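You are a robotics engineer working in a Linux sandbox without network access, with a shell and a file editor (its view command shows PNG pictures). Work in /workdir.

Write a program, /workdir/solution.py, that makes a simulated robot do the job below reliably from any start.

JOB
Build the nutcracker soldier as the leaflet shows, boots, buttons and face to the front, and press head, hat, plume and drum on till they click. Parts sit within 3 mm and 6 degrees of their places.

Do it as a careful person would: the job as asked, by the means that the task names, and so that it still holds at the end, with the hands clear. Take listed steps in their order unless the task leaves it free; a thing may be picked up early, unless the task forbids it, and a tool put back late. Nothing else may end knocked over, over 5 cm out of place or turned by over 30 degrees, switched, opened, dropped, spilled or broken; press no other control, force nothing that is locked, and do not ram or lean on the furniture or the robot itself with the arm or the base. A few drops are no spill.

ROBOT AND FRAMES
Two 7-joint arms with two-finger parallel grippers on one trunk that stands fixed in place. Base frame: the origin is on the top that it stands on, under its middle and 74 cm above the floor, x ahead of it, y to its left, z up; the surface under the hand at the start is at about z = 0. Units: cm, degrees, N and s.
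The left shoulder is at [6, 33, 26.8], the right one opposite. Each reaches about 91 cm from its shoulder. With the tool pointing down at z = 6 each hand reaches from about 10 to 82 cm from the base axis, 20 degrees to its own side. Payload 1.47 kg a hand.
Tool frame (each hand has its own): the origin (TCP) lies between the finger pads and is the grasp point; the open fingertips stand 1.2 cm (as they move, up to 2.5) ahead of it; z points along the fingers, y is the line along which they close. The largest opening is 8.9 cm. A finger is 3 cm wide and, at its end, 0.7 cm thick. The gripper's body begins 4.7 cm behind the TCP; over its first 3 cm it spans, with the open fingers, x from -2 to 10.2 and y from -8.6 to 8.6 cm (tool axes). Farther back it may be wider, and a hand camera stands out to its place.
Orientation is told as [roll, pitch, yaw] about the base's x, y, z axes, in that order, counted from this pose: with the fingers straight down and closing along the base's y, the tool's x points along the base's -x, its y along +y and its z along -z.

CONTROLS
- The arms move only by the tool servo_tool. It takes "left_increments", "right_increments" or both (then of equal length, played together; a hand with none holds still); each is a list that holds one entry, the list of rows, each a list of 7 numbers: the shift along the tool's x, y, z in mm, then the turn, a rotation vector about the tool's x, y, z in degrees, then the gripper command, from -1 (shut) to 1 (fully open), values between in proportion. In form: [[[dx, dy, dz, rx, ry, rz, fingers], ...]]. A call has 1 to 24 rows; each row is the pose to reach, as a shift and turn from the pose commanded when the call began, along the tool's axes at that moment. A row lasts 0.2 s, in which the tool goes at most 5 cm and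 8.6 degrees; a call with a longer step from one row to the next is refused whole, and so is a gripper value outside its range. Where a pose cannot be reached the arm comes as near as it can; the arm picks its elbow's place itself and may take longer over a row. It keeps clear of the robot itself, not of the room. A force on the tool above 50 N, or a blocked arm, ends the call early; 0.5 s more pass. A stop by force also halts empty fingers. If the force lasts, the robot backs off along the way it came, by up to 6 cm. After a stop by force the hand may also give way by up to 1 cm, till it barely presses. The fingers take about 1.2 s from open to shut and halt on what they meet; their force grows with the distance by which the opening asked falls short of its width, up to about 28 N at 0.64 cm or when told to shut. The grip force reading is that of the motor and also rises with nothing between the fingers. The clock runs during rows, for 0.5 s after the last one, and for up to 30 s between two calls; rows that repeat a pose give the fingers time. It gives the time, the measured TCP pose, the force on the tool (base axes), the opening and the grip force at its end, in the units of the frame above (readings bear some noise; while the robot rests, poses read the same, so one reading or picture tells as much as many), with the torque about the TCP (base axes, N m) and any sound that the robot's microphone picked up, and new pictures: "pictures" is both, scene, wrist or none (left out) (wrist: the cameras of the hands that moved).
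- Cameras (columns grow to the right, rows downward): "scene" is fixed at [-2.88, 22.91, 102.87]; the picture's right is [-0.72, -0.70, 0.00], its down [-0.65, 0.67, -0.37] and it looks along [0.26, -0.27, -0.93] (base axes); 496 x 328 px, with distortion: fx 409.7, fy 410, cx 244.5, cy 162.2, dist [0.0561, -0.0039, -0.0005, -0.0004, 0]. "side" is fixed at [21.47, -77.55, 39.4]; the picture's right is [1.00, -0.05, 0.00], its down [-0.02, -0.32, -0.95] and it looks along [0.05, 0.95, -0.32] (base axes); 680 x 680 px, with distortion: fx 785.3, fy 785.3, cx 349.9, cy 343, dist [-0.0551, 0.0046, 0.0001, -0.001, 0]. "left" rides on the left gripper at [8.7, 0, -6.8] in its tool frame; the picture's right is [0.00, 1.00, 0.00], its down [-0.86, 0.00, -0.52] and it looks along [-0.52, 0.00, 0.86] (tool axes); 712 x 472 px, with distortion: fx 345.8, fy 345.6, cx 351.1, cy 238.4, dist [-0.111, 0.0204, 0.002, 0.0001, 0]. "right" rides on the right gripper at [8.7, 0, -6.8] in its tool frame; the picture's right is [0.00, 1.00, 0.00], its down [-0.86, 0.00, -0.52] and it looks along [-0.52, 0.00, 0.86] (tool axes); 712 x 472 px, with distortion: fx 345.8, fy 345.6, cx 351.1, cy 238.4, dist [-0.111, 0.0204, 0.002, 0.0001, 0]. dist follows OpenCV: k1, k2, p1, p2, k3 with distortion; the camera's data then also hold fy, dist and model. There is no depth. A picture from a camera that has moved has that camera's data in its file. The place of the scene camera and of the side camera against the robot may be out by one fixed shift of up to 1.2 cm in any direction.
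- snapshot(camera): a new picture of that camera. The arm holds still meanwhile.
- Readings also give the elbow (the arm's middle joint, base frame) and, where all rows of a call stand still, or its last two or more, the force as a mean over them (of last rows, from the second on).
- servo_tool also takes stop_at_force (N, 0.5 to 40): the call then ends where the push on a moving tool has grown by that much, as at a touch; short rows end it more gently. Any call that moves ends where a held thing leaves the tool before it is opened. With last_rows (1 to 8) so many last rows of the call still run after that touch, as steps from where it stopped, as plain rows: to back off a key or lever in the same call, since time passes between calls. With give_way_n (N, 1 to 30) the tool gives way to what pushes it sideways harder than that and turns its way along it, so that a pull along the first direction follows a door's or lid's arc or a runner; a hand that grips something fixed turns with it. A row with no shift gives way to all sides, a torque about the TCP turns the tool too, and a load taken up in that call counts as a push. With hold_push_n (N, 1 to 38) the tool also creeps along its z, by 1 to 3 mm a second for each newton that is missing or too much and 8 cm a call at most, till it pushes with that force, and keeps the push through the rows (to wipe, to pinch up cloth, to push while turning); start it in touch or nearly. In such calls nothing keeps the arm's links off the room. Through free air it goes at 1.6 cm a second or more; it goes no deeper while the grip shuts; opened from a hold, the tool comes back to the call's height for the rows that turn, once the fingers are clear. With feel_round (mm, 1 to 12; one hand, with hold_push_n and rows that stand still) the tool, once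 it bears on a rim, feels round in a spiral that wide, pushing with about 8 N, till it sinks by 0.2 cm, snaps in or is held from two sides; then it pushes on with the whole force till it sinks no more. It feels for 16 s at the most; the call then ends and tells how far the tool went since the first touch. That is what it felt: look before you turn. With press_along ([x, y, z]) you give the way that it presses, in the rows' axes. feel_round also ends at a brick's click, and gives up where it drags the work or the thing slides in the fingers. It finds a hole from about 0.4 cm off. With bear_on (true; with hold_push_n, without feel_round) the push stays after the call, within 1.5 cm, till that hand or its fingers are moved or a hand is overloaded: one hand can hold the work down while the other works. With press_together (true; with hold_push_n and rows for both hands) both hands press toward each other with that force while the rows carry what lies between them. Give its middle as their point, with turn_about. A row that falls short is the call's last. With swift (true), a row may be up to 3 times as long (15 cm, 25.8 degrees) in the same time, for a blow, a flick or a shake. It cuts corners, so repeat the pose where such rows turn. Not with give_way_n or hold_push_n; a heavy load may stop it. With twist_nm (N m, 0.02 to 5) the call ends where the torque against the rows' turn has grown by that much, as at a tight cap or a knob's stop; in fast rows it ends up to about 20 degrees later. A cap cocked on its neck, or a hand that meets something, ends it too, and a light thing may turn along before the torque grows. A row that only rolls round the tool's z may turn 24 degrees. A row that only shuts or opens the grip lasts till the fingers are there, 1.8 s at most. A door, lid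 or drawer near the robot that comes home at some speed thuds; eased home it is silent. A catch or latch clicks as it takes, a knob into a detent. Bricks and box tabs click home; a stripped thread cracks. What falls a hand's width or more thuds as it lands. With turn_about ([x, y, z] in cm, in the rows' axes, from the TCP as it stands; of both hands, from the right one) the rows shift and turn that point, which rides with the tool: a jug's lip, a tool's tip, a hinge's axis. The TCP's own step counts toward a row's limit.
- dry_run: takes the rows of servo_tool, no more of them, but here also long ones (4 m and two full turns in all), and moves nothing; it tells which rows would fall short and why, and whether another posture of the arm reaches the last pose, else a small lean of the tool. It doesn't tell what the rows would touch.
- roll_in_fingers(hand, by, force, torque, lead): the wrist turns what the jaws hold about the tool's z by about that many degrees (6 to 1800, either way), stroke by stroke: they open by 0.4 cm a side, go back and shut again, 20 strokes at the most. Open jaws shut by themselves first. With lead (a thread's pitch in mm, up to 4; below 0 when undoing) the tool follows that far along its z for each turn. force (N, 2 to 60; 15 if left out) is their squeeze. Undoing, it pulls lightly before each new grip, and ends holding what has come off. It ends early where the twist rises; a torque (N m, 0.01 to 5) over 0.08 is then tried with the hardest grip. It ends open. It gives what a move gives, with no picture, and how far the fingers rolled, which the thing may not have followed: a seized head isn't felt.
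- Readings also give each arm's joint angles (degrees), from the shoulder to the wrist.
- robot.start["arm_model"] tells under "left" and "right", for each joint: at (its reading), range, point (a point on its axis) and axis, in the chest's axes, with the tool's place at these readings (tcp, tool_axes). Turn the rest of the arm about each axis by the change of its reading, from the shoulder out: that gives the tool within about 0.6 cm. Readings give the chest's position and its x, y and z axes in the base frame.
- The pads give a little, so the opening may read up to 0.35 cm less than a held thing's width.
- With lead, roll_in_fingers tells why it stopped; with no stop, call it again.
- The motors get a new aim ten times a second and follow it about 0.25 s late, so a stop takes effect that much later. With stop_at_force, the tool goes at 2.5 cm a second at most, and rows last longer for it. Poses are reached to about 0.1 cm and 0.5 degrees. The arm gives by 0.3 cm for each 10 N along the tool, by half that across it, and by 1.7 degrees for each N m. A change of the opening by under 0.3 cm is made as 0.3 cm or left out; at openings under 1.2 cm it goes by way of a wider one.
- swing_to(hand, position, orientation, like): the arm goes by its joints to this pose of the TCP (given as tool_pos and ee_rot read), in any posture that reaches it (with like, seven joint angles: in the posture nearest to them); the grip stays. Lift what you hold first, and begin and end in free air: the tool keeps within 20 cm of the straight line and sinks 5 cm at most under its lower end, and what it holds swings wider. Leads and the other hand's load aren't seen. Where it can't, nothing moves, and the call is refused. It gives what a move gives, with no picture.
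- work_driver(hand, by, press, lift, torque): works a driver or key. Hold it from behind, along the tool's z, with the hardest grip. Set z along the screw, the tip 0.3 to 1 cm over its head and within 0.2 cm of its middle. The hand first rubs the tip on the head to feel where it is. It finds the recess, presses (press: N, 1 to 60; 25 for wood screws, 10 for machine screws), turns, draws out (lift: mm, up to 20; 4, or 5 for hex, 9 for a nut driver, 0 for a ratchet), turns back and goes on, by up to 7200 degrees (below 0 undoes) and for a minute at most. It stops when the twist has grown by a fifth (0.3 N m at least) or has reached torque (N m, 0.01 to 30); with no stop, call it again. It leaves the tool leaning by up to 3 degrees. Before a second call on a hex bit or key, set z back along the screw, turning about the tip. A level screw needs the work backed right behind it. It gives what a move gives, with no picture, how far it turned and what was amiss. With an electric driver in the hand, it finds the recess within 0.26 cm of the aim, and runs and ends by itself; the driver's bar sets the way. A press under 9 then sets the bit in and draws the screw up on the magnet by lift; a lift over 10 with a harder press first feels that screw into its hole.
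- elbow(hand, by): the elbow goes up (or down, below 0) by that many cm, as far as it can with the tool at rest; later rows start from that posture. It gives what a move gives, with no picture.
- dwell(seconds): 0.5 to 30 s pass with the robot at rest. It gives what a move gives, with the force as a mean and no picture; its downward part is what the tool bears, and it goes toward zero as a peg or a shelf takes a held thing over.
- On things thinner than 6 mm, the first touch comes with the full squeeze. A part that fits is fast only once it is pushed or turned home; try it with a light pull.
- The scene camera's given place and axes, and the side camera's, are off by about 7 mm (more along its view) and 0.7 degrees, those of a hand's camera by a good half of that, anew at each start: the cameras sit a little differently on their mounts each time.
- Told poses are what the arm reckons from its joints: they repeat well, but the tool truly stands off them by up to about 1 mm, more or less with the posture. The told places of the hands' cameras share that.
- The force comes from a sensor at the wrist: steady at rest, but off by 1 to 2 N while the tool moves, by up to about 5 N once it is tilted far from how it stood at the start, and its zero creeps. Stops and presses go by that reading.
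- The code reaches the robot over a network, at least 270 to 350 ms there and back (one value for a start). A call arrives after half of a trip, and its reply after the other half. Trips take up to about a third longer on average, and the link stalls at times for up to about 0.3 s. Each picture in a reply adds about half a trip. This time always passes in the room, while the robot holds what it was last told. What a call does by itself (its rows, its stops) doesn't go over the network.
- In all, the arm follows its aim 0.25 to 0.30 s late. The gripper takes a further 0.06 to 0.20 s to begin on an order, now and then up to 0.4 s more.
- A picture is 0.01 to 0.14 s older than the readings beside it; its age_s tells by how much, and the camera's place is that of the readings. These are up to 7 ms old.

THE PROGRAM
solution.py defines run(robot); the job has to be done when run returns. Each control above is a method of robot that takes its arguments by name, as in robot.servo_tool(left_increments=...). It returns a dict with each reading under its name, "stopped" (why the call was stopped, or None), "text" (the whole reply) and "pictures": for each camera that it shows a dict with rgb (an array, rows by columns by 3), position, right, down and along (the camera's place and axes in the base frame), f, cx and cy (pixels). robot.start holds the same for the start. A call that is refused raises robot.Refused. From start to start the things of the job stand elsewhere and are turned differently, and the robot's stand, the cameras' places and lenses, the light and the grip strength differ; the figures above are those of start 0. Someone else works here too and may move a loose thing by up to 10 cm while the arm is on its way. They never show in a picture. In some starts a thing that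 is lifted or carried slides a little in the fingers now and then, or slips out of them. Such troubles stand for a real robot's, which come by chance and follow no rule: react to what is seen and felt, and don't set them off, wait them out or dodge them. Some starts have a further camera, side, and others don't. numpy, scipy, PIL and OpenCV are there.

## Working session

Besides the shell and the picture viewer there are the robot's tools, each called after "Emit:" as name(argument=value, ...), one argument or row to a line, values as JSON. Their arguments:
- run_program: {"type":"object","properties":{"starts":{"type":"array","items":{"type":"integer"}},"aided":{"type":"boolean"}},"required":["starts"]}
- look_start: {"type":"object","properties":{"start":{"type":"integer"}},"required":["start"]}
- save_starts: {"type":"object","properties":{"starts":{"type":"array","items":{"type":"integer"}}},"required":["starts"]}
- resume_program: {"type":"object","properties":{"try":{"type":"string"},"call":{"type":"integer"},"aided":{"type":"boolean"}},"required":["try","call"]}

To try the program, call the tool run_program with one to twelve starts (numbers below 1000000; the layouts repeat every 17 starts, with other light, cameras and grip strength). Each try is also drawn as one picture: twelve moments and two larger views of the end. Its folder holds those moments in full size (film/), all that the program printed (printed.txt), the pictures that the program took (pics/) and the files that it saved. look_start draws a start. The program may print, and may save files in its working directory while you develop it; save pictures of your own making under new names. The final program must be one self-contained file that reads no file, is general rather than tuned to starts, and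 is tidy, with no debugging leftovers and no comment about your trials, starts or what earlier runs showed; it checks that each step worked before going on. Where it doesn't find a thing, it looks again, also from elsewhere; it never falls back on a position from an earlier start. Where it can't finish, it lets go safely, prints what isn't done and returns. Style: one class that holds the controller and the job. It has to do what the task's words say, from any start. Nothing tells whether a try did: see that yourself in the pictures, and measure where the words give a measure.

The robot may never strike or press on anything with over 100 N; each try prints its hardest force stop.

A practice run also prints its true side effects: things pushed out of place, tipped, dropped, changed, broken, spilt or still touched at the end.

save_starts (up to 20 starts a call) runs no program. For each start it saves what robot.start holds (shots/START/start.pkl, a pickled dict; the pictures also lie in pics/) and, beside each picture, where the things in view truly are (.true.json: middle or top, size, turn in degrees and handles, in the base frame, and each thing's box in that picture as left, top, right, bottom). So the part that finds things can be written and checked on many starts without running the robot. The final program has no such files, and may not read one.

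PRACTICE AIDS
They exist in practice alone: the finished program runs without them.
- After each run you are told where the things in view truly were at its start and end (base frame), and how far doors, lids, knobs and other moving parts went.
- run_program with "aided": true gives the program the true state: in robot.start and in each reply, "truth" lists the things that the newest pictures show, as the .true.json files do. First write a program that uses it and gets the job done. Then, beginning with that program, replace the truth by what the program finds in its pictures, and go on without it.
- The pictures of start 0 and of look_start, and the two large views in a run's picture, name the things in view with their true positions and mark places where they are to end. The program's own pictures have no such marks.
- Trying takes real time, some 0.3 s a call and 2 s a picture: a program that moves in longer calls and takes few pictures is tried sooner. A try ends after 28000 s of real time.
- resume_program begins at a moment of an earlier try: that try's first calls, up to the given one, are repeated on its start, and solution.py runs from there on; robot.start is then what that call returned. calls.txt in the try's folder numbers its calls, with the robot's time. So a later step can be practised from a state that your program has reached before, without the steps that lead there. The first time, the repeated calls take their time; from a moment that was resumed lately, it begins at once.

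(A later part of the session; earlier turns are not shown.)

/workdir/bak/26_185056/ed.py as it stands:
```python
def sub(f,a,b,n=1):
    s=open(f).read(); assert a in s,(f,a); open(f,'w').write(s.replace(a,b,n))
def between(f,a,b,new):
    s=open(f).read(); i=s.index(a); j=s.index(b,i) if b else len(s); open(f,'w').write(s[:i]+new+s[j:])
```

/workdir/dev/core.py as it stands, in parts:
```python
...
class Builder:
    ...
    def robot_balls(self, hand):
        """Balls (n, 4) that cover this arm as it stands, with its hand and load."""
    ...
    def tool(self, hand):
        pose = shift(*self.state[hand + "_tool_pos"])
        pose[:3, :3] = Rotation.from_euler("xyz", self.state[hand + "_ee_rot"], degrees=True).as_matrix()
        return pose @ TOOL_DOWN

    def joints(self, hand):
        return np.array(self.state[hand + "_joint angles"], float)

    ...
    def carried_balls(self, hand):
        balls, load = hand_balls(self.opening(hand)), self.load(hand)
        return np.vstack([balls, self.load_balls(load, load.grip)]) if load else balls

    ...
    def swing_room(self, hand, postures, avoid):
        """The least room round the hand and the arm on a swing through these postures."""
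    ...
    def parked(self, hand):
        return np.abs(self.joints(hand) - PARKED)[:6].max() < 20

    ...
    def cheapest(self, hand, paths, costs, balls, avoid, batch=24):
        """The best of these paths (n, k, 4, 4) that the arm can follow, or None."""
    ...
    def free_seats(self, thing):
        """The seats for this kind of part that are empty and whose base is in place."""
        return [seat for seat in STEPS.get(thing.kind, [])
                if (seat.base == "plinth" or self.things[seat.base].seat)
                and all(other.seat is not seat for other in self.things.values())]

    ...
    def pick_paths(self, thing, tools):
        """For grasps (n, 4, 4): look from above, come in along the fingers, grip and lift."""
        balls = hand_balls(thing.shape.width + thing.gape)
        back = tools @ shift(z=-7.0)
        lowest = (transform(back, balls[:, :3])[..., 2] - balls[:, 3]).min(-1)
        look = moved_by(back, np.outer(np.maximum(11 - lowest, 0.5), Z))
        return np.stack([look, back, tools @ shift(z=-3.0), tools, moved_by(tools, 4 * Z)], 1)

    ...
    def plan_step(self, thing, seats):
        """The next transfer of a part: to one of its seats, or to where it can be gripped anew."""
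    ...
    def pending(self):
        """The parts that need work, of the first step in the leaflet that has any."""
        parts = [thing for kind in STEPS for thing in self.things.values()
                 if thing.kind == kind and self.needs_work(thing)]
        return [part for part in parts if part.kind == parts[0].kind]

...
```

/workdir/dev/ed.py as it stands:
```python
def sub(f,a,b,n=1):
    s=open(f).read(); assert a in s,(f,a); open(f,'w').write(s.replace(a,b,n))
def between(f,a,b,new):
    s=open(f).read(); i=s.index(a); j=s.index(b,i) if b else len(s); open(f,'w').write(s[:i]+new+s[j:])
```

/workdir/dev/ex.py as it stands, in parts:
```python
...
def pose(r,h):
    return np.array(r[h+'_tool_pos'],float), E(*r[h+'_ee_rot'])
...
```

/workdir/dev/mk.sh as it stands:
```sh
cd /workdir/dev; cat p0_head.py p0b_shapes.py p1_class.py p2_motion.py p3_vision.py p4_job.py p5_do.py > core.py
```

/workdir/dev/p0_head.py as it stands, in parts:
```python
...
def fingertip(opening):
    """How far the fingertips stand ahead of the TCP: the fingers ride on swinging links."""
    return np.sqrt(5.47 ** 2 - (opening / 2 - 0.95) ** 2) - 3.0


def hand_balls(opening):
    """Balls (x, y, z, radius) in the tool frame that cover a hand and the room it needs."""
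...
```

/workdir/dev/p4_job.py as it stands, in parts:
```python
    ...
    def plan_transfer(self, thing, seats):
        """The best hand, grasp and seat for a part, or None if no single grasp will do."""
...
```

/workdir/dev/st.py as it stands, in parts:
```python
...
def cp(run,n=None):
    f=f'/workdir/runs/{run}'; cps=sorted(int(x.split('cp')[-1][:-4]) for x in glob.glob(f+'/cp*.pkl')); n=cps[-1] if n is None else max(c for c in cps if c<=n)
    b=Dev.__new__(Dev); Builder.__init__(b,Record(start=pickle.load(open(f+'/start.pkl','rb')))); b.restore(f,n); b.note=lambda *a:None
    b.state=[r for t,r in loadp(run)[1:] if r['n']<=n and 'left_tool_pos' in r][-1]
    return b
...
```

View /workdir/view/a.png

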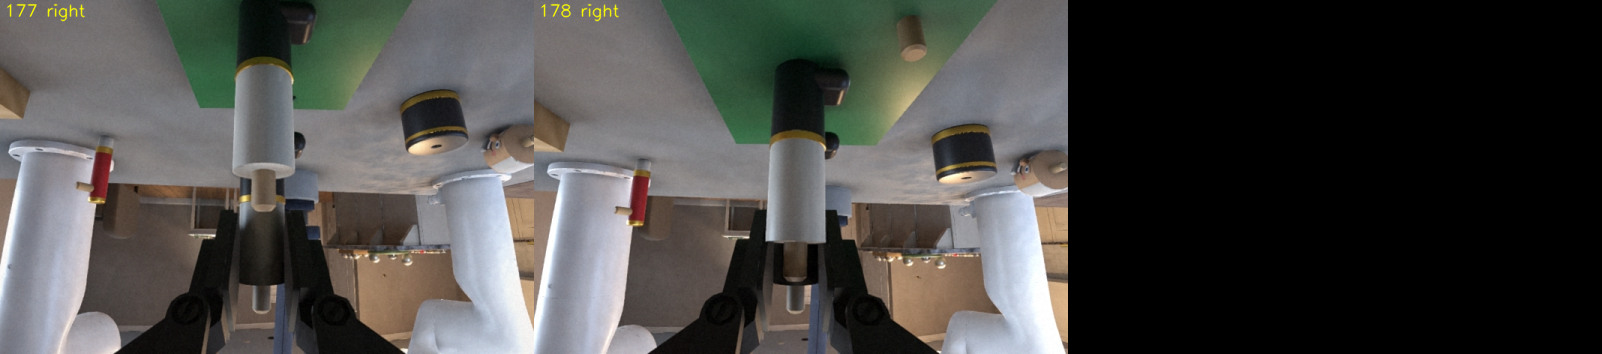

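```bash
cd /workdir/dev; grep -n "def " p4_job.py p2_motion.py | cut -c1-120; grep -n "def hand_balls" -A32 p0_head.py; grep -n "def plan_transfer" -A75 p4_job.py
```

```text
p4_job.py:3:    def picture(self, hand):
p4_job.py:8:    def observe(self, hand):
p4_job.py:19:    def has_moved(self, thing, view):
p4_job.py:30:    def edges_shown(self, thing, view):
p4_job.py:37:    def refind(self, thing, views, within, decoys=()):
p4_job.py:50:    def look_for(self, thing, views, within, decoys=()):
p4_job.py:73:    def middle(thing):
p4_job.py:76:    def lost_things(self):
p4_job.py:79:    def views_of(self, target, headings, slope=55, distance=26, hands=HANDS):
p4_job.py:97:    def all_round(self):
p4_job.py:100:    def recover(self):
p4_job.py:115:    def facing(self, thing):
p4_job.py:120:    def study(self, thing):
p4_job.py:138:    def inspect(self, thing, view):
p4_job.py:145:    def held(self, thing, slack=TAKEN):
p4_job.py:153:    def measure_grip(self, thing):
p4_job.py:163:    def check_grip(self, thing, view):
p4_job.py:189:    def slipped_poses(self, thing, before, pivot, view, shown):
p4_job.py:204:    def check_base(self, seat, view):
p4_job.py:219:    def survey_views(self, hand, stations):
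p4_job.py:230:    def survey(self):
p4_job.py:237:    def goal(self, seat):
p4_job.py:240:    def way_out(self, seat):
p4_job.py:243:    def tightness(self, tools, thing, wider, least):
p4_job.py:251:    def pick_paths(self, thing, tools):
p4_job.py:259:    def place_paths(self, seat, tools):
p4_job.py:269:    def path_costs(self, hand, thing, paths, wider):
p4_job.py:281:    def plan_transfer(self, thing, seats):
p4_job.py:321:    def open_spots(self, thing):
p4_job.py:328:    def stands(self, thing):
p4_job.py:337:    def beds(self, thing):
p4_job.py:345:    def plan_from(self, thing, pose, seats):
p4_job.py:352:    def plan_step(self, thing, seats):
p4_job.py:370:    def first_of(self, parts, seats):
p2_motion.py:3:    def read_arm(self, hand):
p2_motion.py:28:    def links(self, hand, joints):
p2_motion.py:41:    def arm_balls(self, hand, joints):
p2_motion.py:46:    def solve_arm(self, hand, goals, joints, rounds):
p2_motion.py:63:    def postures(self, hand, goals):
p2_motion.py:82:    def obstacles(self, skip=()):
p2_motion.py:90:    def robot_balls(self, hand):
p2_motion.py:100:    def parked_balls(self, hand):
p2_motion.py:104:    def load_balls(thing, grip):
p2_motion.py:108:    def room(self, tools, balls, skip=(), avoid=None, enough=1.0):
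p2_motion.py:112:        def measure(some):
p2_motion.py:123:    def room_beside(points, balls):
p2_motion.py:130:    def strain(self, hand, joints, tools, avoid):
p2_motion.py:147:    def follow(self, hand, paths, joints, avoid):
p2_motion.py:161:    def overhead(self, tools, balls, inward):
p2_motion.py:172:    def assess(self, hand, paths, balls, avoid):
p2_motion.py:198:    def tool(self, hand):
p2_motion.py:203:    def joints(self, hand):
p2_motion.py:206:    def opening(self, hand):
p2_motion.py:209:    def force(self, hand):
p2_motion.py:212:    def load(self, hand):
p2_motion.py:215:    def call(self, control, **arguments):
p2_motion.py:231:    def servo(self, hand, poses, **options):
p2_motion.py:253:    def move(self, hand, waypoints, pace=4.4, pictures="none", **options):
p2_motion.py:264:    def set_fingers(self, hand, opening):
p2_motion.py:268:    def tools_at(self, hand, joints):
p2_motion.py:271:    def swing(self, hand, posture):
p2_motion.py:287:    def arrived(self, hand, pose):
p2_motion.py:291:    def carried_balls(self, hand):
p2_motion.py:295:    def straight_route(self, hand, path, entry, avoid):
p2_motion.py:317:    def climb(self, hand, avoid):
p2_motion.py:321:        def fault(route):
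p2_motion.py:337:    def swing_room(self, hand, postures, avoid):
p2_motion.py:347:    def swing_over(self, hand, posture, avoid):
p2_motion.py:359:    def parked(self, hand):
p2_motion.py:362:    def park(self, hand):
p2_motion.py:370:    def travel(self, hand, plan, pictures="none"):
p2_motion.py:382:    def cheapest(self, hand, paths, costs, balls, avoid, batch=24):
p2_motion.py:398:    def viewpoints(self, hand, target, headings, slopes, distances, raised=8.0):
248:def hand_balls(opening):
249-    """Balls (x, y, z, radius) in the tool frame that cover a hand and the room it needs."""
250-    tip, half = fingertip(opening), opening / 2
251-    knuckle = np.array([half + 1.1, tip - 4.1])
252-    corner = np.array([np.interp(opening, [0, 4.5, 8.9], [4.4, 6.3, 7.7]),
253-                       np.interp(opening, [0, 4.5, 8.9], [-4.1, -4.8, -6.5])])
254-    finger = [(x, half + 0.33, tip - back, 0.36)
255-              for x in (-1.25, -0.42, 0.42, 1.25) for back in (0.33, 1.0, 1.8, 2.6, 3.4)]
256-    finger += [(x, half + 0.8, tip - back, 0.65) for x in (-0.35, 0.35) for back in (1.5, 2.3, 3.1)]
257-    finger += [(x, knuckle[0] - 0.2, knuckle[1] - back, 0.85) for x in (-0.8, 0.8) for back in (0, 1.3)]
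258-    finger += [(0, *(knuckle + share * (corner - knuckle)), 1.2) for share in (0.33, 0.66, 1.0)]
259-    body = [(x, y, -5.9, 1.3) for x in (-1.0, 0.4, 1.8) for y in (0.7, 2.2, 3.7)]
260-    body += [(0.3, 2.5, -8.0, 3.0), (0.2, 1.6, -11.0, 3.7), (0, 0.8, -14.0, 4.1),
261-             (0, 0.9, -17.0, 4.3), (-4.3, 0.7, -9.2, 1.9), (-4.3, 0.7, -10.8, 1.9),
262-             (9.5, 0, -8.0, 2.3), (7.2, 0, -9.9, 1.0), (5.3, 0, -11.0, 1.0)]
263-    side = np.vstack([finger, np.array(body) + [0, 0, 0, HAND_MARGIN]])
264-    return np.vstack([side, (side * [1, -1, 1, 1])[side[:, 1] > 0]])
265-
266-
267-def hand_solids(opening):
268-    """What a hand hides from a camera, in the tool frame."""
269-    tip, half = fingertip(opening), opening / 2
270-    solids = [block((-2.3, 3.1), (-5.2, 5.2), (-22, -4.5)), block((3, 11.4), (-2, 2), (-12, -9.5))]
271-    for side in (-1, 1):
272-        solids.append(block((-1.7, 1.7), sorted(side * np.array([half - 0.15, half + 0.9])), (tip - 4, tip + 0.2)))
273-        solids.append(block((-1.1, 1.1), sorted(side * np.array([half, half + 1.5])), (tip - 4, tip - 0.7)))
274-        solids.append(block((-1.7, 1.7), sorted(side * np.array([half, half + 3.6])), (-6, tip - 3.1)))
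275-    return solids
276-
277-
281:    def plan_transfer(self, thing, seats):
282-        """The best hand, grasp and seat for a part, or None if no single grasp will do."""
283-        if not seats:
284-            return None
285-        grasps, own = grasp_choices(thing.shape, thing.pose)
286-        poses = [thing.pose] + [self.goal(seat) for seat in seats]
287-        costs, usable = np.full((len(poses),) + own.shape, np.inf), np.isfinite(own)
288-        costs[0][usable] = own[usable] + self.tightness(poses[0] @ grasps[usable], thing, thing.gape, 0.12)
289-        usable = np.isfinite(costs[0])
290-        index, pairs, twirls = np.arange(costs.size).reshape(costs.shape), [], []
291-        for stage, seat in enumerate(seats, 1):
292-            free = seat.any_spin or (thing.shape.turns_freely and seat.base)
293-            wanted = np.broadcast_to(usable.any(1, keepdims=True), own.shape) if free else usable
294-            costs[stage][wanted] = self.tightness(poses[stage] @ grasps[wanted], thing, RELEASE, 0.12)
295-            twirls += [(stage, twirl) for twirl in range(len(AZIMUTHS) if free else 1)]
296-        for stage, twirl in twirls:
297-            both = np.stack([index[0], np.roll(index[stage], twirl, axis=1)], -1)
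298-            best = costs.ravel()[both].sum(-1).argmin(-1)
299-            pairs.append(np.take_along_axis(both, best[..., None, None], 2).reshape(-1, 2))
300-        pairs = np.vstack(pairs)
301-        pairs = pairs[np.isfinite(costs.ravel()[pairs].sum(1))]
302-        strain = np.full((2, costs.size), np.nan)
303-        resting_hand = np.array([[0.4 * self.parked(hand)] for hand in HANDS])
304-        while len(pairs):
305-            total = (costs.ravel() + np.nan_to_num(strain, nan=0.5, posinf=np.inf))[:, pairs].sum(2) + resting_hand
306-            side, best = np.unravel_index(total.argmin(), total.shape)
307-            if np.isinf(total[side, best]):
308-                break
309-            if not np.isnan(strain[side, pairs[best]]).any():
310-                return Record(hand=HANDS[side], cost=total[side, best], seat=seats[pairs[best, 1] // own.size - 1],
311-                              grasp=grasps.reshape(-1, 4, 4)[pairs[best, 0]], gape=thing.gape)
312-            queue = pairs[np.argsort(total[side])[:np.isfinite(total[side]).sum()]].ravel()
313-            queue = np.array(list(dict.fromkeys(queue[np.isnan(strain[side, queue])]))[:48])
314-            for stage in np.unique(queue // own.size):
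315-                some = queue[queue // own.size == stage]
316-                tools = poses[stage] @ grasps.reshape(-1, 4, 4)[some % own.size]
317-                paths = self.place_paths(seats[stage - 1], tools) if stage else self.pick_paths(thing, tools)
318-                strain[side, some] = self.path_costs(HANDS[side], thing, paths, RELEASE if stage else thing.gape)
319-        return None
320-
321-    def open_spots(self, thing):
322-        """The freest place of the table on either side of the robot."""
323-        places = np.stack(np.meshgrid(np.arange(16, 46, 2), np.arange(-24, 37, 2), [2.0]), -1).reshape(-1, 3)
324-        room = distance_to(self.obstacles([thing.name]) + STAND, places, 15.0) - 0.05 * np.abs(places[:, 0] - 28)
325-        best = [np.argmax(room - 100 * (side * places[:, 1] < 0)) for side in (1, -1)]
326-        return [shift(*places[k, :2]) for k in best if room[k] > thing.shape.height / 2 + 2]
327-
328-    def stands(self, thing):
329-        """Seats in which a part can stand upright to be gripped anew: the rack, or the table."""
330-        if thing.kind not in RACK_HOLES:
331-            return [seat_on(None, spot, 0.3, any_spin=True) for spot in self.open_spots(thing)]
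332-        y, z = RACK_HOLES[thing.kind]
333-        seats = [seat_on("rack", shift(x, y, z), RACK_TOP - z, any_spin=True) for x in (-3, 3)]
334-        mouths = np.array([transform(self.goal(seat), (0, 0, seat.depth + 1)) for seat in seats])
335-        return [seat for seat, room in zip(seats, distance_to(self.obstacles(["rack"]), mouths)) if room > 2.5]
336-
337-    def beds(self, thing):
338-        """Seats in which a part that has fallen is laid down again in the open, at any heading."""
339-        spin = np.degrees(np.arctan2(thing.pose[2, 0], thing.pose[2, 1] + 0.02))
340-        poses = resting(thing.shape, np.array([(0, 0, 0, tilt, spin) for tilt in range(75, 106)], float))
341-        lying = poses[transform(poses, (0, 0, thing.shape.height / 2))[:, 2].argmin()]
342-        return [seat_on(None, spot @ heading @ lying, 0.3, any_spin=thing.kind not in RACK_HOLES)
343-                for spot in self.open_spots(thing) for heading in spins(Z, np.arange(0, 360, 45))]
344-
345-    def plan_from(self, thing, pose, seats):
346-        """What it would cost to take a part from this pose to one of the seats."""
347-        actual, thing.pose = thing.pose, pose
348-        plan = self.plan_transfer(thing, seats)
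349-        thing.pose = actual
350-        return plan.cost if plan else np.inf
351-
352-    def plan_step(self, thing, seats):
353-        """The next transfer of a part: to one of its seats, or to where it can be gripped anew."""
354-        plans = [self.plan_transfer(thing, seats)]
355-        if plans[0] and plans[0].cost < 5.5:
356-            return plans[0]
```

```bash
cd /workdir/dev; sed -n 237,280p p4_job.py; sed -n 108,122p p2_motion.py; sed -n 1,175p p5_do.py
```

```text
    def goal(self, seat):
        return self.things[seat.base].pose @ seat.offset if seat.base else seat.offset

    def way_out(self, seat):
        return self.goal(seat)[:3, :3] @ seat.way if seat.base else Z

    def tightness(self, tools, thing, wider, least):
        """A cost for each tool pose (..., 4, 4) by the room round a hand that opens at a part."""
        width = thing.shape.width
        closed = hand_balls(width)
        balls = np.vstack([hand_balls(width + wider), closed[closed[:, 2] > fingertip(width) - 0.5]])
        room = self.room(tools, balls, skip=[thing.name])
        return np.where(room > least, np.maximum(0.9 - room, 0) + 5 * np.maximum(0.25 - room, 0), np.inf)

    def pick_paths(self, thing, tools):
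        """For grasps (n, 4, 4): look from above, come in along the fingers, grip and lift."""
        balls = hand_balls(thing.shape.width + thing.gape)
        back = tools @ shift(z=-7.0)
        lowest = (transform(back, balls[:, :3])[..., 2] - balls[:, 3]).min(-1)
        look = moved_by(back, np.outer(np.maximum(11 - lowest, 0.5), Z))
        return np.stack([look, back, tools @ shift(z=-3.0), tools, moved_by(tools, 4 * Z)], 1)

    def place_paths(self, seat, tools):
        """For the tool's poses (n, 4, 4) at a seat: look, hover, push home and draw back."""
        goal = self.goal(seat)
        way = self.way_out(seat)
        outward = unit((goal[:3, 3] - transform(self.things["plinth"].pose, (0, 0.8, 0))) * [1, 1, 0])
        aside = 1.2 * outward * (seat.base == "plinth" and abs(seat.offset[0, 3]) > 1)
        hover = moved_by(tools, (seat.depth + 0.4) * way)
        look = moved_by(hover, 2.4 * Z + aside + 4.0 * way * [1, 1, 0])
        return np.stack([look, hover, tools, tools @ shift(z=-6.0)], 1)

    def path_costs(self, hand, thing, paths, wider):
        """What it costs this arm to follow paths (n, k, 4, 4) while the other one is parked."""
        balls = hand_balls(thing.shape.width + wider)
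        cost = np.full(len(paths), np.inf)
        clear = self.room(densify(paths, 3.5, 15.0), balls, skip=[thing.name]).min(1) > 0.05
        if clear.any():
            cost[clear] = self.assess(hand, paths[clear], balls, self.parked_balls(OTHER[hand]))[0]
        for failed_hand, tool in self.failures:
            distance, angle = gap(tool, paths[:, -2])
            cost += 4.0 * (failed_hand == hand) * (distance < 2) * (angle < 20)
        return np.where(cost < MARGINAL + 7, cost, np.inf)

    def room(self, tools, balls, skip=(), avoid=None, enough=1.0):
        """Least room round balls (n, 4) that ride on each of the tool poses (..., 4, 4)."""
        obstacles, horizon = self.obstacles(skip), balls[:, 3].max() + enough

        def measure(some):
            points = transform(some, balls[:, :3])
            room = np.minimum(distance_to(obstacles, points, horizon), points[..., 2])
            room = np.minimum(room, distance_to(STAND, points, horizon + SELF_MARGIN) - SELF_MARGIN)
            if avoid is not None:
                room = np.minimum(room, self.room_beside(points, avoid) - 2.0)
            return (room - balls[:, 3]).min(-1)

        return in_chunks(measure, tools.reshape(-1, 4, 4), 500).reshape(tools.shape[:-2])

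    @staticmethod
    # ---------------------------------------------------------------------------- taking

    def start_of(self, hand, paths, costs):
        """Goes to the start of the best of these paths, for a picture; gives its index or None."""
        self.park(OTHER[hand])
        plan = self.cheapest(hand, paths, costs, self.carried_balls(hand), self.robot_balls(OTHER[hand]))
        return plan.index if plan and self.travel(hand, plan, "wrist") else None

    def back_off(self, hand, distance):
        self.move(hand, [self.aim[hand] @ shift(z=-distance)], pace=1.0)

    def take(self, thing, plan):
        """Grips a part as planned; tells whether it is in the hand."""
        hand, width, planned = plan.hand, thing.shape.width, thing.pose @ plan.grasp
        thing.gape = plan.gape
        self.set_fingers(hand, width + thing.gape)
        if self.start_of(hand, self.pick_paths(thing, planned[None]), np.zeros(1)) is None:
            self.failures.append((hand, planned))
            return False
        self.inspect(thing, self.observe(hand))
        distance, angle = gap(planned, thing.pose @ plan.grasp)
        self.note('inspect', '%.2f %.1f' % (distance, angle), [t.name for t in self.lost_things()])
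        if self.lost_things() or distance > 0.4 or angle > 6:
            return False
        path = self.pick_paths(thing, (thing.pose @ plan.grasp)[None])[0]
        self.move(hand, path[1:3], pace=2.5, pictures="wrist")
        if self.arrived(hand, path[2]):
            thing.lost = not thing.seat and self.has_moved(thing, self.picture(hand))
            if thing.lost:
                self.note('moved late')
                self.back_off(hand, 4.0)
                return False
            untouched = self.move(hand, path[3:4], pace=0.5, stop_at_force=6)
            if untouched and self.arrived(hand, path[3]):
                self.set_fingers(hand, 0.0)
                if -0.45 < self.opening(hand) - width < 0.3:
                    thing.hand, thing.gripped, thing.views, thing.studied = hand, width, [], False
                    thing.grip = thing.taken = self.centred(thing)
                    return True
                self.set_fingers(hand, width + thing.gape)
                untouched = False
            thing.lost = not (untouched or thing.seat)
            self.move(hand, path[1:2], pace=1.0)
        self.note('take failed', self.opening(hand))
        self.failures.append((hand, planned))
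        return False

    def centred(self, thing):
        """A part's place in the hand once the fingers have pushed its axis to their middle."""
        into_tool = inverse(self.tool(thing.hand))
        found = into_tool @ self.held(thing).frame
        axis = unit(found[:3, 2] * [1, 0, 1])
        wanted = frame(np.cross(Y, axis), Y, axis, found[:3, 3] * [1, 0, 1])
        return wanted @ inverse(found) @ into_tool @ thing.pose

    def let_go(self, thing, pose):
        """Opens the hand that holds a part, which then stands at this pose, and draws back."""
        hand, thing.hand = thing.hand, None
        self.shift_stack(thing, pose)
        if thing.kind == "staff":
            self.set_fingers(hand, thing.shape.width + EASING)
        self.set_fingers(hand, thing.shape.width + RELEASE)
        self.back_off(hand, 6.0)

    # --------------------------------------------------------------------------- placing

    def deviation(self, part, seat):
        """How a part is off a seat: the shift of its joint, its tilt and its spin."""
        joint = shift(z=part.shape.joint)
        off = inverse(self.goal(seat) @ joint) @ part.pose @ joint
        return off[:3, 3], angle_between(off[:3, 2], Z), np.degrees(np.arctan2(off[1, 0], off[0, 0]))

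    def sits_in(self, part, seat):
        away, tilt, _ = self.deviation(part, seat)
        return np.linalg.norm(away) < seat.depth - 0.45 and tilt < 25

    def short_of(self, part, seat):
        """How far a part still is from home, along its joint."""
        joint = (0, 0, part.shape.joint)
        return self.way_out(seat) @ (transform(part.pose, joint) - transform(self.goal(seat), joint))

    def carry_to(self, thing, seats):
        """Carries a held part to over the handiest of the seats; gives it and the part's turn in it."""
        hand, options, paths, costs = thing.hand, [], [], []
        for seat in seats:
            twirls = spins(Z, AZIMUTHS if seat.any_spin or (thing.shape.turns_freely and seat.base) else [0])
            tools = self.goal(seat) @ twirls @ inverse(thing.grip)
            options += [(seat, twirl) for twirl in twirls]
            paths += list(self.place_paths(seat, tools))
            costs += list(self.tightness(tools, thing, RELEASE, 0.0))
        index = self.start_of(hand, np.array(paths), np.array(costs)) if options else None
        return None if index is None or not thing.hand else options[index]

    def line_up(self, thing, seat, twirl, offset):
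        """Brings a held part just before its seat by sight; gives the tool's pose for it at home."""
        hand = thing.hand
        for look in range(4):
            view = self.observe(hand)
            self.check_grip(thing, view)
            seen = not seat.base or self.check_base(seat, view)
            home = moved_by(self.goal(seat) @ twirl @ inverse(thing.grip), offset)
            hover = self.place_paths(seat, home[None])[0, 1]
            self.note('line', seen, untwist(inverse(self.goal(seat) @ twirl) @ thing.pose), untwist(inverse(thing.taken) @ thing.grip))
            if not seen or self.tightness(home, thing, RELEASE, -0.1) == np.inf:
                return None
            distance, angle = gap(self.aim[hand], hover)
            if look and distance < 0.07 and angle < 1.5:
                break
            if not (self.move(hand, [hover], pace=0.6, pictures="wrist", stop_at_force=5) and thing.hand):
                return None
        return home

    def lower_in(self, thing, seat, home):
        """Lowers a held part into its joint, and stirs it where it meets the rim; tells whether it went in."""
        hand, rim, rest = thing.hand, max(seat.depth - 0.3, 0.5), self.force(thing.hand)
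        self.move(hand, [moved_by(home, (seat.depth - 0.45) * Z)], pace=0.15, stop_at_force=3)
        self.note('in', untwist(inverse(home) @ self.tool(hand)), '%.2f' % self.short_of(thing, seat))
        if thing.hand and rim < self.short_of(thing, seat) < seat.depth + 0.2:
            self.servo(hand, moved_by([self.aim[hand]] * len(STIRRING), STIRRING), pictures="none",
                       hold_push_n=max(3 + float(rest[2]), 1), press_along=(-self.aim[hand][2, :3]).tolist())
            self.note('stirred', '%.2f' % self.short_of(thing, seat))
        if not thing.hand or self.short_of(thing, seat) > rim:
            return False
        for force in (4, 4, 5, 6):
            self.move(hand, [moved_by(home, -0.1 * Z)], pace=0.15, stop_at_force=force)
            self.note('home', '%.2f' % self.short_of(thing, seat))
            if not thing.hand or self.short_of(thing, seat) < 0.7:
                return bool(thing.hand)
        return False

    def slide_in(self, thing, seat, home):
        """Slides an arm's peg into the coat, watching that the figure does not give way instead.

        Tells whether it went in far enough to hold. Pulling a tight peg out again would lift the coat.
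        """
        hand, coat, way = thing.hand, self.things[seat.base], self.way_out(seat)
        upright, foot = coat.pose, self.things["plinth"].pose @ shift(0, 0.8, PLINTH_TOP)
        leaning = Record(things=[coat], frame=foot, slack=(0.05, 0.05, 0.02, 0.5, 2.0, 0.1))
        for left in (1.2, 0.8, 0.35, -0.1):
            self.move(hand, [moved_by(home, left * way)], pace=0.15, pictures="wrist", stop_at_force=5)
            if not thing.hand:
                break
            view = self.picture(hand)
            self.backdrop([view])
            self.fit([leaning], [view], (20, 10, 4, 2))
            short = self.short_of(thing, seat)
            self.note('slide', left, '%.2f' % short, untwist(inverse(upright) @ coat.pose), self.force(hand))
            if short - left > 0.33:
                break
        coat.pose = upright
        if thing.hand and 0.2 < short < 0.75:
            self.move(hand, [moved_by(home, short * way)], pace=0.15)
        return bool(thing.hand) and short < 0.75

    def press(self, hand, home, most):
        """Presses down, from a touch near the tool's home pose, till a click; tells if there was one."""
        snaps, rest = self.snaps, self.force(hand)
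        for _ in range(9):
            offset = self.tool(hand)[:3, 3] - home[:3, 3]
            if self.snaps > snaps or self.force(hand)[2] - rest[2] > most or offset[2] < -0.8:
                break
            self.move(hand, [moved_by(self.aim[hand], [*(-0.7 * offset[:2]), -0.17])], pace=0.1)
            self.note('press', self.tool(hand)[:3, 3] - home[:3, 3], self.force(hand) - rest, self.state.get('heard'))
        self.move(hand, [moved_by(home, (self.tool(hand)[2, 3] - home[2, 3] + 0.05) * Z)], pace=0.3)
        return self.snaps > snaps

    def put(self, thing, seats):
        """Puts a held part into one of the seats and lets go; tells whether that worked."""
        hand, chosen = thing.hand, self.carry_to(thing, seats)
        if not chosen:
            return False
        (seat, twirl), snaps = chosen, self.snaps
        sideways = thing.kind == "arm" and seat.base == "coat"
        for offset, spin in ARM_TRIES if sideways else PEG_TRIES:
            home = self.line_up(thing, seat, twirl @ turn(Z, spin), self.things["plinth"].pose[:3, :3] @ offset)
```

```bash
cd /workdir/dev; export OMP_NUM_THREADS=1 OPENBLAS_NUM_THREADS=1; cat > q65.py <<'E'
from st import *
import glob,re,time
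runs=sys.argv[1:]
for run in runs:
    out=[]
    for f in sorted(glob.glob('/workdir/runs/%s/cp*.pkl'%run),key=lambda f:int(re.findall(r'cp(\d+)',f)[0])):
        n=int(re.findall(r'cp(\d+)',f)[0]); b=cp(run,n)
        t=[p for p in b.pending() if not p.seat and not p.hand]
        if not t: continue
        t=t[0]; t.gape=GAPE; p=b.plan_transfer(t,b.free_seats(t)); out.append('%s%d:%s'%(t.kind[:2],n,p and '%.1f'%p.cost))
    print(run[9:],*out,flush=True)
E
R1="034_start130 034_start120 034_start125"; R2="034_start128 034_start129 034_start132"
(python q65.py $R1 > o1 2>&1 & python q65.py $R2 > o2 2>&1; wait); cat o1 o2
cat > x3.py <<'E'
from ed import *
sub('p4_job.py','''        balls = np.vstack([hand_balls(width + wider), closed[closed[:, 2] > fingertip(width) - 0.5]])
''','''        balls = np.vstack([hand_balls(width + wider), closed[closed[:, 3] == PAD_BALL]])
''')
sub('p0_head.py','''    finger = [(x, half + 0.33, tip - back, 0.36)
''','''    finger = [(x, half + 0.33, tip - back, PAD_BALL)
''')
E
PYTHONPATH=. python x3.py; grep -n "HAND_MARGIN" p0_head.py | head -2
```

```text
130 le52:None le81:0.4 le104:None le131:None le161:3.9 le252:0.4 le279:0.4 le301:0.4 co318:0.5 ar334:6.0 ar362:2.4 ar387:5.8 he413:3.0 ha447:0.6 pl464:2.3 st482:0.9 st484:0.9 dr522:1.3
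120 le28:0.4 le52:None le88:None le115:0.4 co138:1.1 ar159:1.0 ar181:1.8 he206:3.3 ha246:0.6 pl266:2.6 st286:1.3 st288:1.3 dr360:2.0
125 le31:0.9 le57:None le94:None le127:0.4 co154:1.6 ar174:1.6 ar192:1.7 he213:None he245:3.1 ha280:0.6 pl298:3.3 st319:1.5 st321:1.5 dr346:1.3
128 le30:1.0 le51:None le77:0.8 co95:1.1 ar111:1.4 ar133:2.6 he159:3.5 ha197:0.6 pl215:3.3 st233:0.8 st243:0.8 st245:0.8 dr294:1.4
129 le30:0.4 le53:None le64:None le96:1.1 co120:0.7 ar139:1.0 ar158:5.5 ar167:5.8 ar168:5.8 ar169:5.8 ar170:5.8 ar171:5.8 ar172:5.8 ar195:3.2 he226:4.5 ha293:0.6 pl312:3.6 st336:1.3 st359:0.9 st361:0.9 dr382:1.7
132 le31:0.4 le52:1.4 le73:None le96:1.1 co121:0.7 ar141:1.4 ar167:2.0 he190:3.0 ha225:0.6 ha237:0.6 ha254:1.2 pl276:2.4 st296:1.4 st312:1.4 st314:1.4 dr330:1.3
22:HAND_MARGIN = 0.7    # room wanted round the body of a hand
263:    side = np.vstack([finger, np.array(body) + [0, 0, 0, HAND_MARGIN]])
```

```bash
cd /workdir/dev; export OMP_NUM_THREADS=1 OPENBLAS_NUM_THREADS=1; cat > x3.py <<'E'
from ed import *
sub('p0_head.py','''HAND_MARGIN = 0.7    # room wanted round the body of a hand
''','''HAND_MARGIN = 0.7    # room wanted round the body of a hand
PAD_BALL = 0.36      # radius of the balls that cover the pads of the fingers
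''')
E
PYTHONPATH=. python x3.py; sh mk.sh
R1="034_start130 034_start120 034_start125"; R2="034_start128 034_start129 034_start132"
(python q65.py $R1 > o1 2>&1 & python q65.py $R2 > o2 2>&1; wait); cat o1 o2; sed -n 175,243p p5_do.py; grep -E "^(15[0-9]|16[0-9]|17[0-9]|18[0-9]|19[0-5]) " ../runs/034_start129/notes.txt | cut -c1-140
```

```text
130 le52:None le81:0.4 le104:None le131:None le161:None le252:0.4 le279:0.4 le301:0.4 co318:0.5 ar334:6.0 ar362:2.4 ar387:5.8 he413:3.0 ha447:0.6 pl464:2.3 st482:0.9 st484:0.9 dr522:1.3
120 le28:0.4 le52:None le88:None le115:0.4 co138:1.1 ar159:1.0 ar181:2.3 he206:3.3 ha246:0.6 pl266:2.6 st286:1.3 st288:1.3 dr360:2.0
125 le31:0.9 le57:None le94:None le127:0.4 co154:1.6 ar174:1.6 ar192:1.7 he213:None he245:3.1 ha280:0.6 pl298:3.3 st319:1.5 st321:1.5 dr346:1.3
128 le30:1.0 le51:None le77:0.8 co95:1.1 ar111:1.4 ar133:2.6 he159:3.5 ha197:0.6 pl215:3.3 st233:0.8 st243:0.8 st245:0.9 dr294:1.4
129 le30:0.4 le53:None le64:None le96:1.2 co120:0.7 ar139:1.0 ar158:5.5 ar167:5.8 ar168:5.8 ar169:5.8 ar170:5.8 ar171:5.8 ar172:5.8 ar195:3.2 he226:4.5 ha293:0.6 pl312:3.6 st336:1.3 st359:0.9 st361:0.9 dr382:1.7
132 le31:0.4 le52:1.7 le73:None le96:1.1 co121:0.7 ar141:1.4 ar167:2.0 he190:3.0 ha225:0.6 ha237:0.6 ha254:1.2 pl276:2.4 st296:1.4 st312:1.4 st314:1.4 dr330:1.3
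            home = self.line_up(thing, seat, twirl @ turn(Z, spin), self.things["plinth"].pose[:3, :3] @ offset)
            if home is None:
                return False
            if (self.slide_in if sideways else self.lower_in)(thing, seat, home):
                break
            self.move(hand, self.place_paths(seat, home[None])[0, 1:2], pace=0.3, pictures="wrist")
            if not thing.hand:
                return False
        else:
            return False
        if seat.clicks and thing.shape.turns_freely and self.snaps == snaps:
            self.press(hand, home, 13)
        if not thing.hand:
            return False
        thing.clicked, short = seat.clicks and self.snaps > snaps, self.short_of(thing, seat)
        self.let_go(thing, moved_by(self.goal(seat) @ twirl, short * (short > 0.2) * self.way_out(seat)))
        if any(seat is each for each in STEPS[thing.kind]):
            thing.seat, thing.fault, thing.corrections = seat, 0.0, 0
        else:
            thing.lost = True
        return True

    def set_down(self, thing):
        """Lowers a held part onto the table in the open, as it hangs, and lets go."""
        hand, balls = thing.hand, self.carried_balls(thing.hand)
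        tools = spins(Z, AZIMUTHS) @ self.tool(hand)
        tools[:, :3, 3] = 0
        tools[:, 2, 3] = (balls[:, 3] - transform(tools, balls[:, :3])[..., 2]).max(-1)
        tools = np.reshape([spot @ tools for spot in self.open_spots(thing)], (-1, 4, 4))
        paths = np.stack([moved_by(tools, 3 * Z), moved_by(tools, 0.5 * Z)], 1)
        self.start_of(hand, paths, np.where(self.room(paths[:, 1], balls) > 0.2, 0.0, np.inf))
        height = (transform(self.tool(hand), balls[:, :3])[:, 2] - balls[:, 3]).min()
        self.move(hand, [moved_by(self.aim[hand], -(height + 0.3) * Z)], pace=0.4, stop_at_force=3)
        if thing.hand:
            self.let_go(thing, shift(*thing.pose[:2, 3]))
        thing.seat, thing.lost = None, True

    def empty_hands(self):
        """Fingers that have lost a part may have shut on its peg: then it is set down."""
        while self.dropped:
            hand, thing = self.dropped.pop()
            self.call("dwell", seconds=2.0)
            if self.opening(hand) > 0.4:
                self.note('CAUGHT', thing.name, self.opening(hand))
                pads = transform(inverse(thing.grip), (0, 0, fingertip(0.8) - 1.2))
                thing.grip = thing.grip @ shift(z=pads[2] - thing.shape.height + 0.6)
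                thing.hand, thing.gripped = hand, self.opening(hand)
                self.set_down(thing)

    def deliver(self, thing, seat):
        """Lifts a gripped part and puts it into a seat, or else down in a safe place."""
        hand = thing.hand
        self.move(hand, [moved_by(self.aim[hand], 4 * Z)], pace=1.0, pictures="wrist")
        if thing.hand:
            self.measure_grip(thing)
        for _ in range(2):
            if not thing.hand or self.put(thing, [seat]):
                return
            self.note('put failed')
            if thing.hand:
                self.move(hand, [moved_by(self.aim[hand], 1.5 * self.way_out(seat) + 3 * Z)], pace=1.0)
                self.audit(self.things["plinth"])
                self.recover()
        self.failures.append((hand, self.goal(seat) @ inverse(thing.grip)))
        if thing.hand and not self.put(thing, self.stands(thing)) and thing.hand:
            self.set_down(thing)
        if not thing.hand and self.recover():
            self.audit(self.things["plinth"])

150 465 one arm hidden 0.64
150 465 one arm base [0.78 0.78]
150 465 one arm line True [ 1.98 -0.02  0.09 -0.21  0.09  0.02] [-0.01  0.    0.01 -0.05  0.01  0.13]
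151 468 one arm slide 1.2 1.23 [-0.01  0.02  0.04  0.1  -0.28  0.01] [-0.4 -0.3 -1.1]
152 470 one arm slide 0.8 0.92 [-0.09  0.01  0.04  0.09 -0.72  0.01] [-0.4 -0.3 -1.1]
153 472 one arm slide 0.35 0.46 [-0.06  0.    0.03  0.06 -0.59  0.02] [-0.4 -0.2 -1. ]
154 474 one arm slide -0.1 -0.03 [-0.06  0.01  0.06  0.17 -0.22  0.01] [-0.3 -0.4 -1.4]
158 485 one arm audit coat 0.97 [-0.02  0.01  0.  ] t 0.2 s -0.3 0.07
158 485 one arm audit one arm 0.95 [ 0.    0.01 -0.02] t 0.2 s 0.0 0.09
165 507 other arm plan 1.6 right coat 5.8 [  1.48   0.4    7.13 175.04  23.04 -23.04]
167 513 other arm plan 1.6 right rack 6.4 [   0.93   -0.54    6.23 -168.77   45.22   22.22]
168 517 other arm plan 1.6 right rack 6.7 [  0.97   0.97   5.33 159.83  66.2  -21.04]
169 521 other arm plan 1.6 right rack 6.6 [   0.87    0.87    5.2    57.99 -140.     15.54]
170 526 other arm plan 1.6 right rack 6.8 [  1.07   0.62   6.1  161.14  43.18 -43.18]
171 530 other arm plan 1.6 right rack 6.8 [  0.84   1.46   5.2  139.3   80.43 -37.33]
172 535 other arm plan 1.6 left rack 7.4 [  1.43   0.82   5.9  151.23  40.52 -62.64]
175 547 other arm inspect 0.04 0.5 []
179 556 other arm grip [ 0.06  0.02  0.03  0.12 -0.05 -0.84]
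179 556 other arm firm 0.95 96 [ 0.    0.   -0.    0.01 -0.   -0.03]
182 564 other arm firm 0.98 92 [-0.01  0.01 -0.    0.    0.05 -0.01]
182 564 other arm line True [-0.03  0.02  4.68  0.24 -0.05  0.16] [-0.01  0.01 -0.    0.    0.05 -0.01]
183 566 other arm firm 0.98 89 [ 0.    0.01 -0.    0.01 -0.01 -0.04]
183 566 other arm line True [ 0.06  0.07  2.3   0.23 -0.04  0.16] [ 0.    0.01 -0.    0.01 -0.01 -0.04]
184 568 other arm firm 0.98 88 [-0.    0.01 -0.    0.    0.02 -0.04]
184 568 other arm line True [-0.09 -0.05  2.28  0.23 -0.03  0.15] [-0.    0.01 -0.    0.    0.02 -0.04]
185 569 other arm firm 0.98 88 [-0.    0.01 -0.    0.03  0.01 -0.04]
185 569 other arm line True [ 0.05  0.03  2.3  -0.19 -0.09  0.16] [-0.    0.01 -0.    0.03  0.01 -0.04]
186 572 other arm in [-1.01 -0.01 -1.04 -0.26 -0.02  0.04] 1.45
187 575 other arm home 0.01
189 579 other arm recover ['other arm']
195 600 other arm refind other arm True [24.01 34.8   4.19] 0
195 600 other arm still lost []
```

```bash
cd /workdir/dev; grep -E "^ *(15[89]|16[0-9]|17[0-5])\b" ../runs/034_start129/calls.txt | cut -c1-200; sed -n 268,407p p2_motion.py
```

```text
158 485.1 s servo_tool
159 491.6 s servo_tool
160 493.1 s servo_tool
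161 495.2 s servo_tool
162 498.6 s swing_to
163 502.3 s swing_to
164 504.9 s swing_to
165 506.6 s servo_tool
166 511.1 s servo_tool
167 513.0 s servo_tool
168 517.0 s servo_tool
169 521.4 s servo_tool
170 525.8 s servo_tool
171 530.2 s servo_tool
172 535.2 s servo_tool
173 540.1 s servo_tool
174 545.4 s swing_to
175 547.4 s servo_tool
    def tools_at(self, hand, joints):
        return self.links(hand, joints)[:, 6] @ self.arms[hand].tool

    def swing(self, hand, posture):
        """Goes to a posture by the joints. Where that is refused, rows take the tool part of the way."""
        pose = self.tools_at(hand, posture[None])[0]
        angles = Rotation.from_matrix((pose @ TOOL_DOWN)[:3, :3]).as_euler("xyz", degrees=True)
        for share in (0.35, 0.5, 1.0):
            try:
                self.call("swing_to", hand=hand, position=pose[:3, 3].tolist(),
                          orientation=angles.tolist(), like=posture.tolist())
                break
            except self.robot.Refused:
                steps = np.outer(np.linspace(0, share, 9)[1:], posture - self.joints(hand))
                self.move(hand, self.tools_at(hand, self.joints(hand) + steps))
        there = self.arrived(hand, pose)
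        self.aim[hand], self.landings[hand] = (pose, 5) if there else (self.tool(hand), 1)
        return there

    def arrived(self, hand, pose):
        distance, angle = gap(self.tool(hand), pose)
        return distance < 0.3 and angle < 1.5

    def carried_balls(self, hand):
        balls, load = hand_balls(self.opening(hand)), self.load(hand)
        return np.vstack([balls, self.load_balls(load, load.grip)]) if load else balls

    def straight_route(self, hand, path, entry, avoid):
        """Waypoints to the path's start that need no change of posture, if there are any."""
        here, balls = self.tool(hand), self.carried_balls(hand)
        routes = [[path[0]]]
        for lift in (6.0, 14.0):
            height = max(here[2, 3], path[0][2, 3]) + lift
            routes.append([shift(z=height - here[2, 3]) @ here,
                           shift(z=height - path[0][2, 3]) @ path[0], path[0]])
        routes.append([self.overhead(here[None], balls, 0.0)[0], entry, path[0]])
        for route in routes:
            poses = densify([here, *route], 1.5, 6.0)
            room = self.room(poses, balls, avoid=avoid, enough=2.5)
            from_ends = np.minimum(*(np.linalg.norm(poses[:, :3, 3] - end[:3, 3], axis=1)
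                                     + 0.15 * gap(end, poses)[1] for end in (here, path[0])))
            if (room < np.minimum(min(room[0], room[-1], 0.6) - 0.15 + 0.2 * from_ends, 2.0)).any():
                continue
            dense = densify([here, *route, *path[1:]], 4.0, 12.0)[1:]
            cost = self.follow(hand, dense[None], self.joints(hand)[None], avoid)[0][0]
            if cost < 2.6:
                return route
        return None

    def climb(self, hand, avoid):
        """Takes the hand up to travelling height, by another way if the arm falls short."""
        balls, untried = self.carried_balls(hand), list(product(range(3), (0.0, 0.6)))

        def fault(route):
            poses = densify([here, *route], 2.0, 12.0)[1:]
            cost = self.follow(hand, poses[None], self.joints(hand)[None], avoid)[0][0]
            return 10 * max(-self.room(poses, balls, avoid=avoid).min(), 0) + (cost > MARGINAL) + np.isinf(cost)

        for _ in range(3):
            here = self.tool(hand)
            if self.overhead(here[None], balls, 0.0)[0][2, 3] < here[2, 3] + 1:
                return
            outward = unit((here[:3, 3] - self.arms[hand].point[0]) * [1, 1, 0])
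            firsts = np.array([here, here @ shift(z=-6.0), moved_by(here, 7 * (outward + Z))])
            routes = [[firsts[k], self.overhead(firsts[k, None], balls, inward)[0]] for k, inward in untried]
            best = int(np.argmin([fault(route) for route in routes]))
            self.move(hand, routes[best])
            del untried[best]

    def swing_room(self, hand, postures, avoid):
        """The least room round the hand and the arm on a swing through these postures."""
        joints = np.vstack([np.linspace(first, last, 3 + int(np.abs(last - first).max() / 6))
                            for first, last in zip(postures, postures[1:])])[1:-1]
        arm, tools = self.arms[hand], self.tools_at(hand, joints)
        centres = self.arm_balls(hand, joints)[:, arm.link > 1]
        room = np.minimum(self.room_beside(centres, avoid), distance_to(self.obstacles() + STAND, centres))
        return min(self.room(tools, self.carried_balls(hand), avoid=avoid, enough=3.0).min(),
                   (room - arm.radius[arm.link > 1]).min(), tools[:, 2, 3].min() - 20)

    def swing_over(self, hand, posture, avoid):
        """Changes posture at travelling height, in a higher or wider arc if need be."""
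        here = self.joints(hand)
        detours = [[]] + [[(here + posture) / 2 - [out, back, 0, up, 0, 0, 0]]
                          for out, back, up in ((0, 0, 20), (0, 15, 20), (25, 0, 25), (35, 15, 35), (0, 20, 50))]
        rooms = []
        for detour in detours:
            rooms.append(self.swing_room(hand, [here, *detour, posture], avoid))
            if rooms[-1] > 2:
                break
        return max(rooms) > 0 and all(self.swing(hand, each) for each in [*detours[np.argmax(rooms)], posture])

    def parked(self, hand):
        return np.abs(self.joints(hand) - PARKED)[:6].max() < 20

    def park(self, hand):
        """Takes an arm out of the other one's way; tells whether it is."""
        if not self.parked(hand):
            avoid = self.robot_balls(OTHER[hand])
            self.climb(hand, avoid)
            self.swing_over(hand, np.append(PARKED[:6], self.joints(hand)[6].clip(-160, 160)), avoid)
        return self.parked(hand)

    def travel(self, hand, plan, pictures="none"):
        """Brings the hand to the start of a planned path."""
        avoid = self.robot_balls(OTHER[hand])
        route = self.straight_route(hand, plan.path, plan.entry, avoid)
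        if route is None:
            self.climb(hand, avoid)
            if not self.swing_over(hand, plan.posture, avoid):
                return False
            route = [plan.path[0]]
        self.move(hand, route, pictures=pictures)
        return self.arrived(hand, plan.path[0])

    def cheapest(self, hand, paths, costs, balls, avoid, batch=24):
        """The best of these paths (n, k, 4, 4) that the arm can follow, or None."""
        best = None
        order = np.argsort(costs)
        order = order[np.isfinite(costs[order])]
        for first in range(0, min(len(order), 12 * batch), batch):
            some = order[first:first + batch]
            if best and costs[some[0]] + 0.5 > best.cost:
                break
            strain, entry, posture = self.assess(hand, paths[some], balls, avoid)
            k = np.argmin(strain + costs[some])
            if strain[k] + costs[some[k]] < (best.cost if best else np.inf):
                best = Record(hand=hand, index=some[k], path=paths[some[k]], entry=entry[k],
                              posture=posture[k], cost=strain[k] + costs[some[k]])
        return best

    def viewpoints(self, hand, target, headings, slopes, distances, raised=8.0):
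        """Tool poses from which the camera sees the target, a little above the fingers."""
        grid = np.stack(np.meshgrid(headings, slopes, distances, indexing="ij"), -1).reshape(-1, 3)
        poses = []
        for heading, slope, distance in grid:
            level = turn(Z, heading) @ frame(Y, Z, X, np.zeros(3))
            poses.append(shift(*target) @ level @ turn(X, slope) @ shift(z=-distance)
                         @ turn(X, -raised) @ inverse(self.mount[hand]))
        return np.array(poses), grid
```

```bash
cd /workdir/dev; export OMP_NUM_THREADS=1 OPENBLAS_NUM_THREADS=1; cat > q66.py <<'E'
from st import *
b=cp('034_start129',167); t=b.things['other arm']; h='right'
print(b.joints(h), b.tool(h)[:3,3], b.parked('left'), PARKED)
t.gape=GAPE; p=b.plan_step(t,b.free_seats(t)); print(p.hand,p.cost)
paths=b.pick_paths(t,(t.pose@p.grasp)[None]); avoid=b.robot_balls('left')
plan=b.cheapest(h,paths,np.zeros(1),b.carried_balls(h),avoid); print(plan and (plan.cost, plan.posture))
here=b.joints(h)
for start in (here,np.append(PARKED[:6],here[6])):
  ds=[[]] + [[(start + plan.posture) / 2 - [out, back, 0, up, 0, 0, 0]] for out, back, up in ((0, 0, 20), (0, 15, 20), (25, 0, 25), (35, 15, 35), (0, 20, 50))]
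  print([round(b.swing_room(h,[start,*d,plan.posture],avoid),1) for d in ds])
print(b.swing_room(h,[here,np.append(PARKED[:6],here[6])],avoid))
E
python q66.py
```

```text
[  73.7   -7.4 -124.7   37.5   -2.8  135.3   61.2] [ 22.99 -61.97  61.8 ] False [  80.   -6. -135.   38.    0.  135.    0.]
right 5.765332282913539
NoneTraceback (most recent call last):
  File "/workdir/dev/q66.py", line 9, in <module>
    ds=[[]] + [[(start + plan.posture) / 2 - [out, back, 0, up, 0, 0, 0]] for out, back, up in ((0, 0, 20), (0, 15, 20), (25, 0, 25), (35, 15, 35), (0, 20, 50))]
                         ^^^^^^^^^^^^
AttributeError: 'NoneType' object has no attribute 'posture'
```

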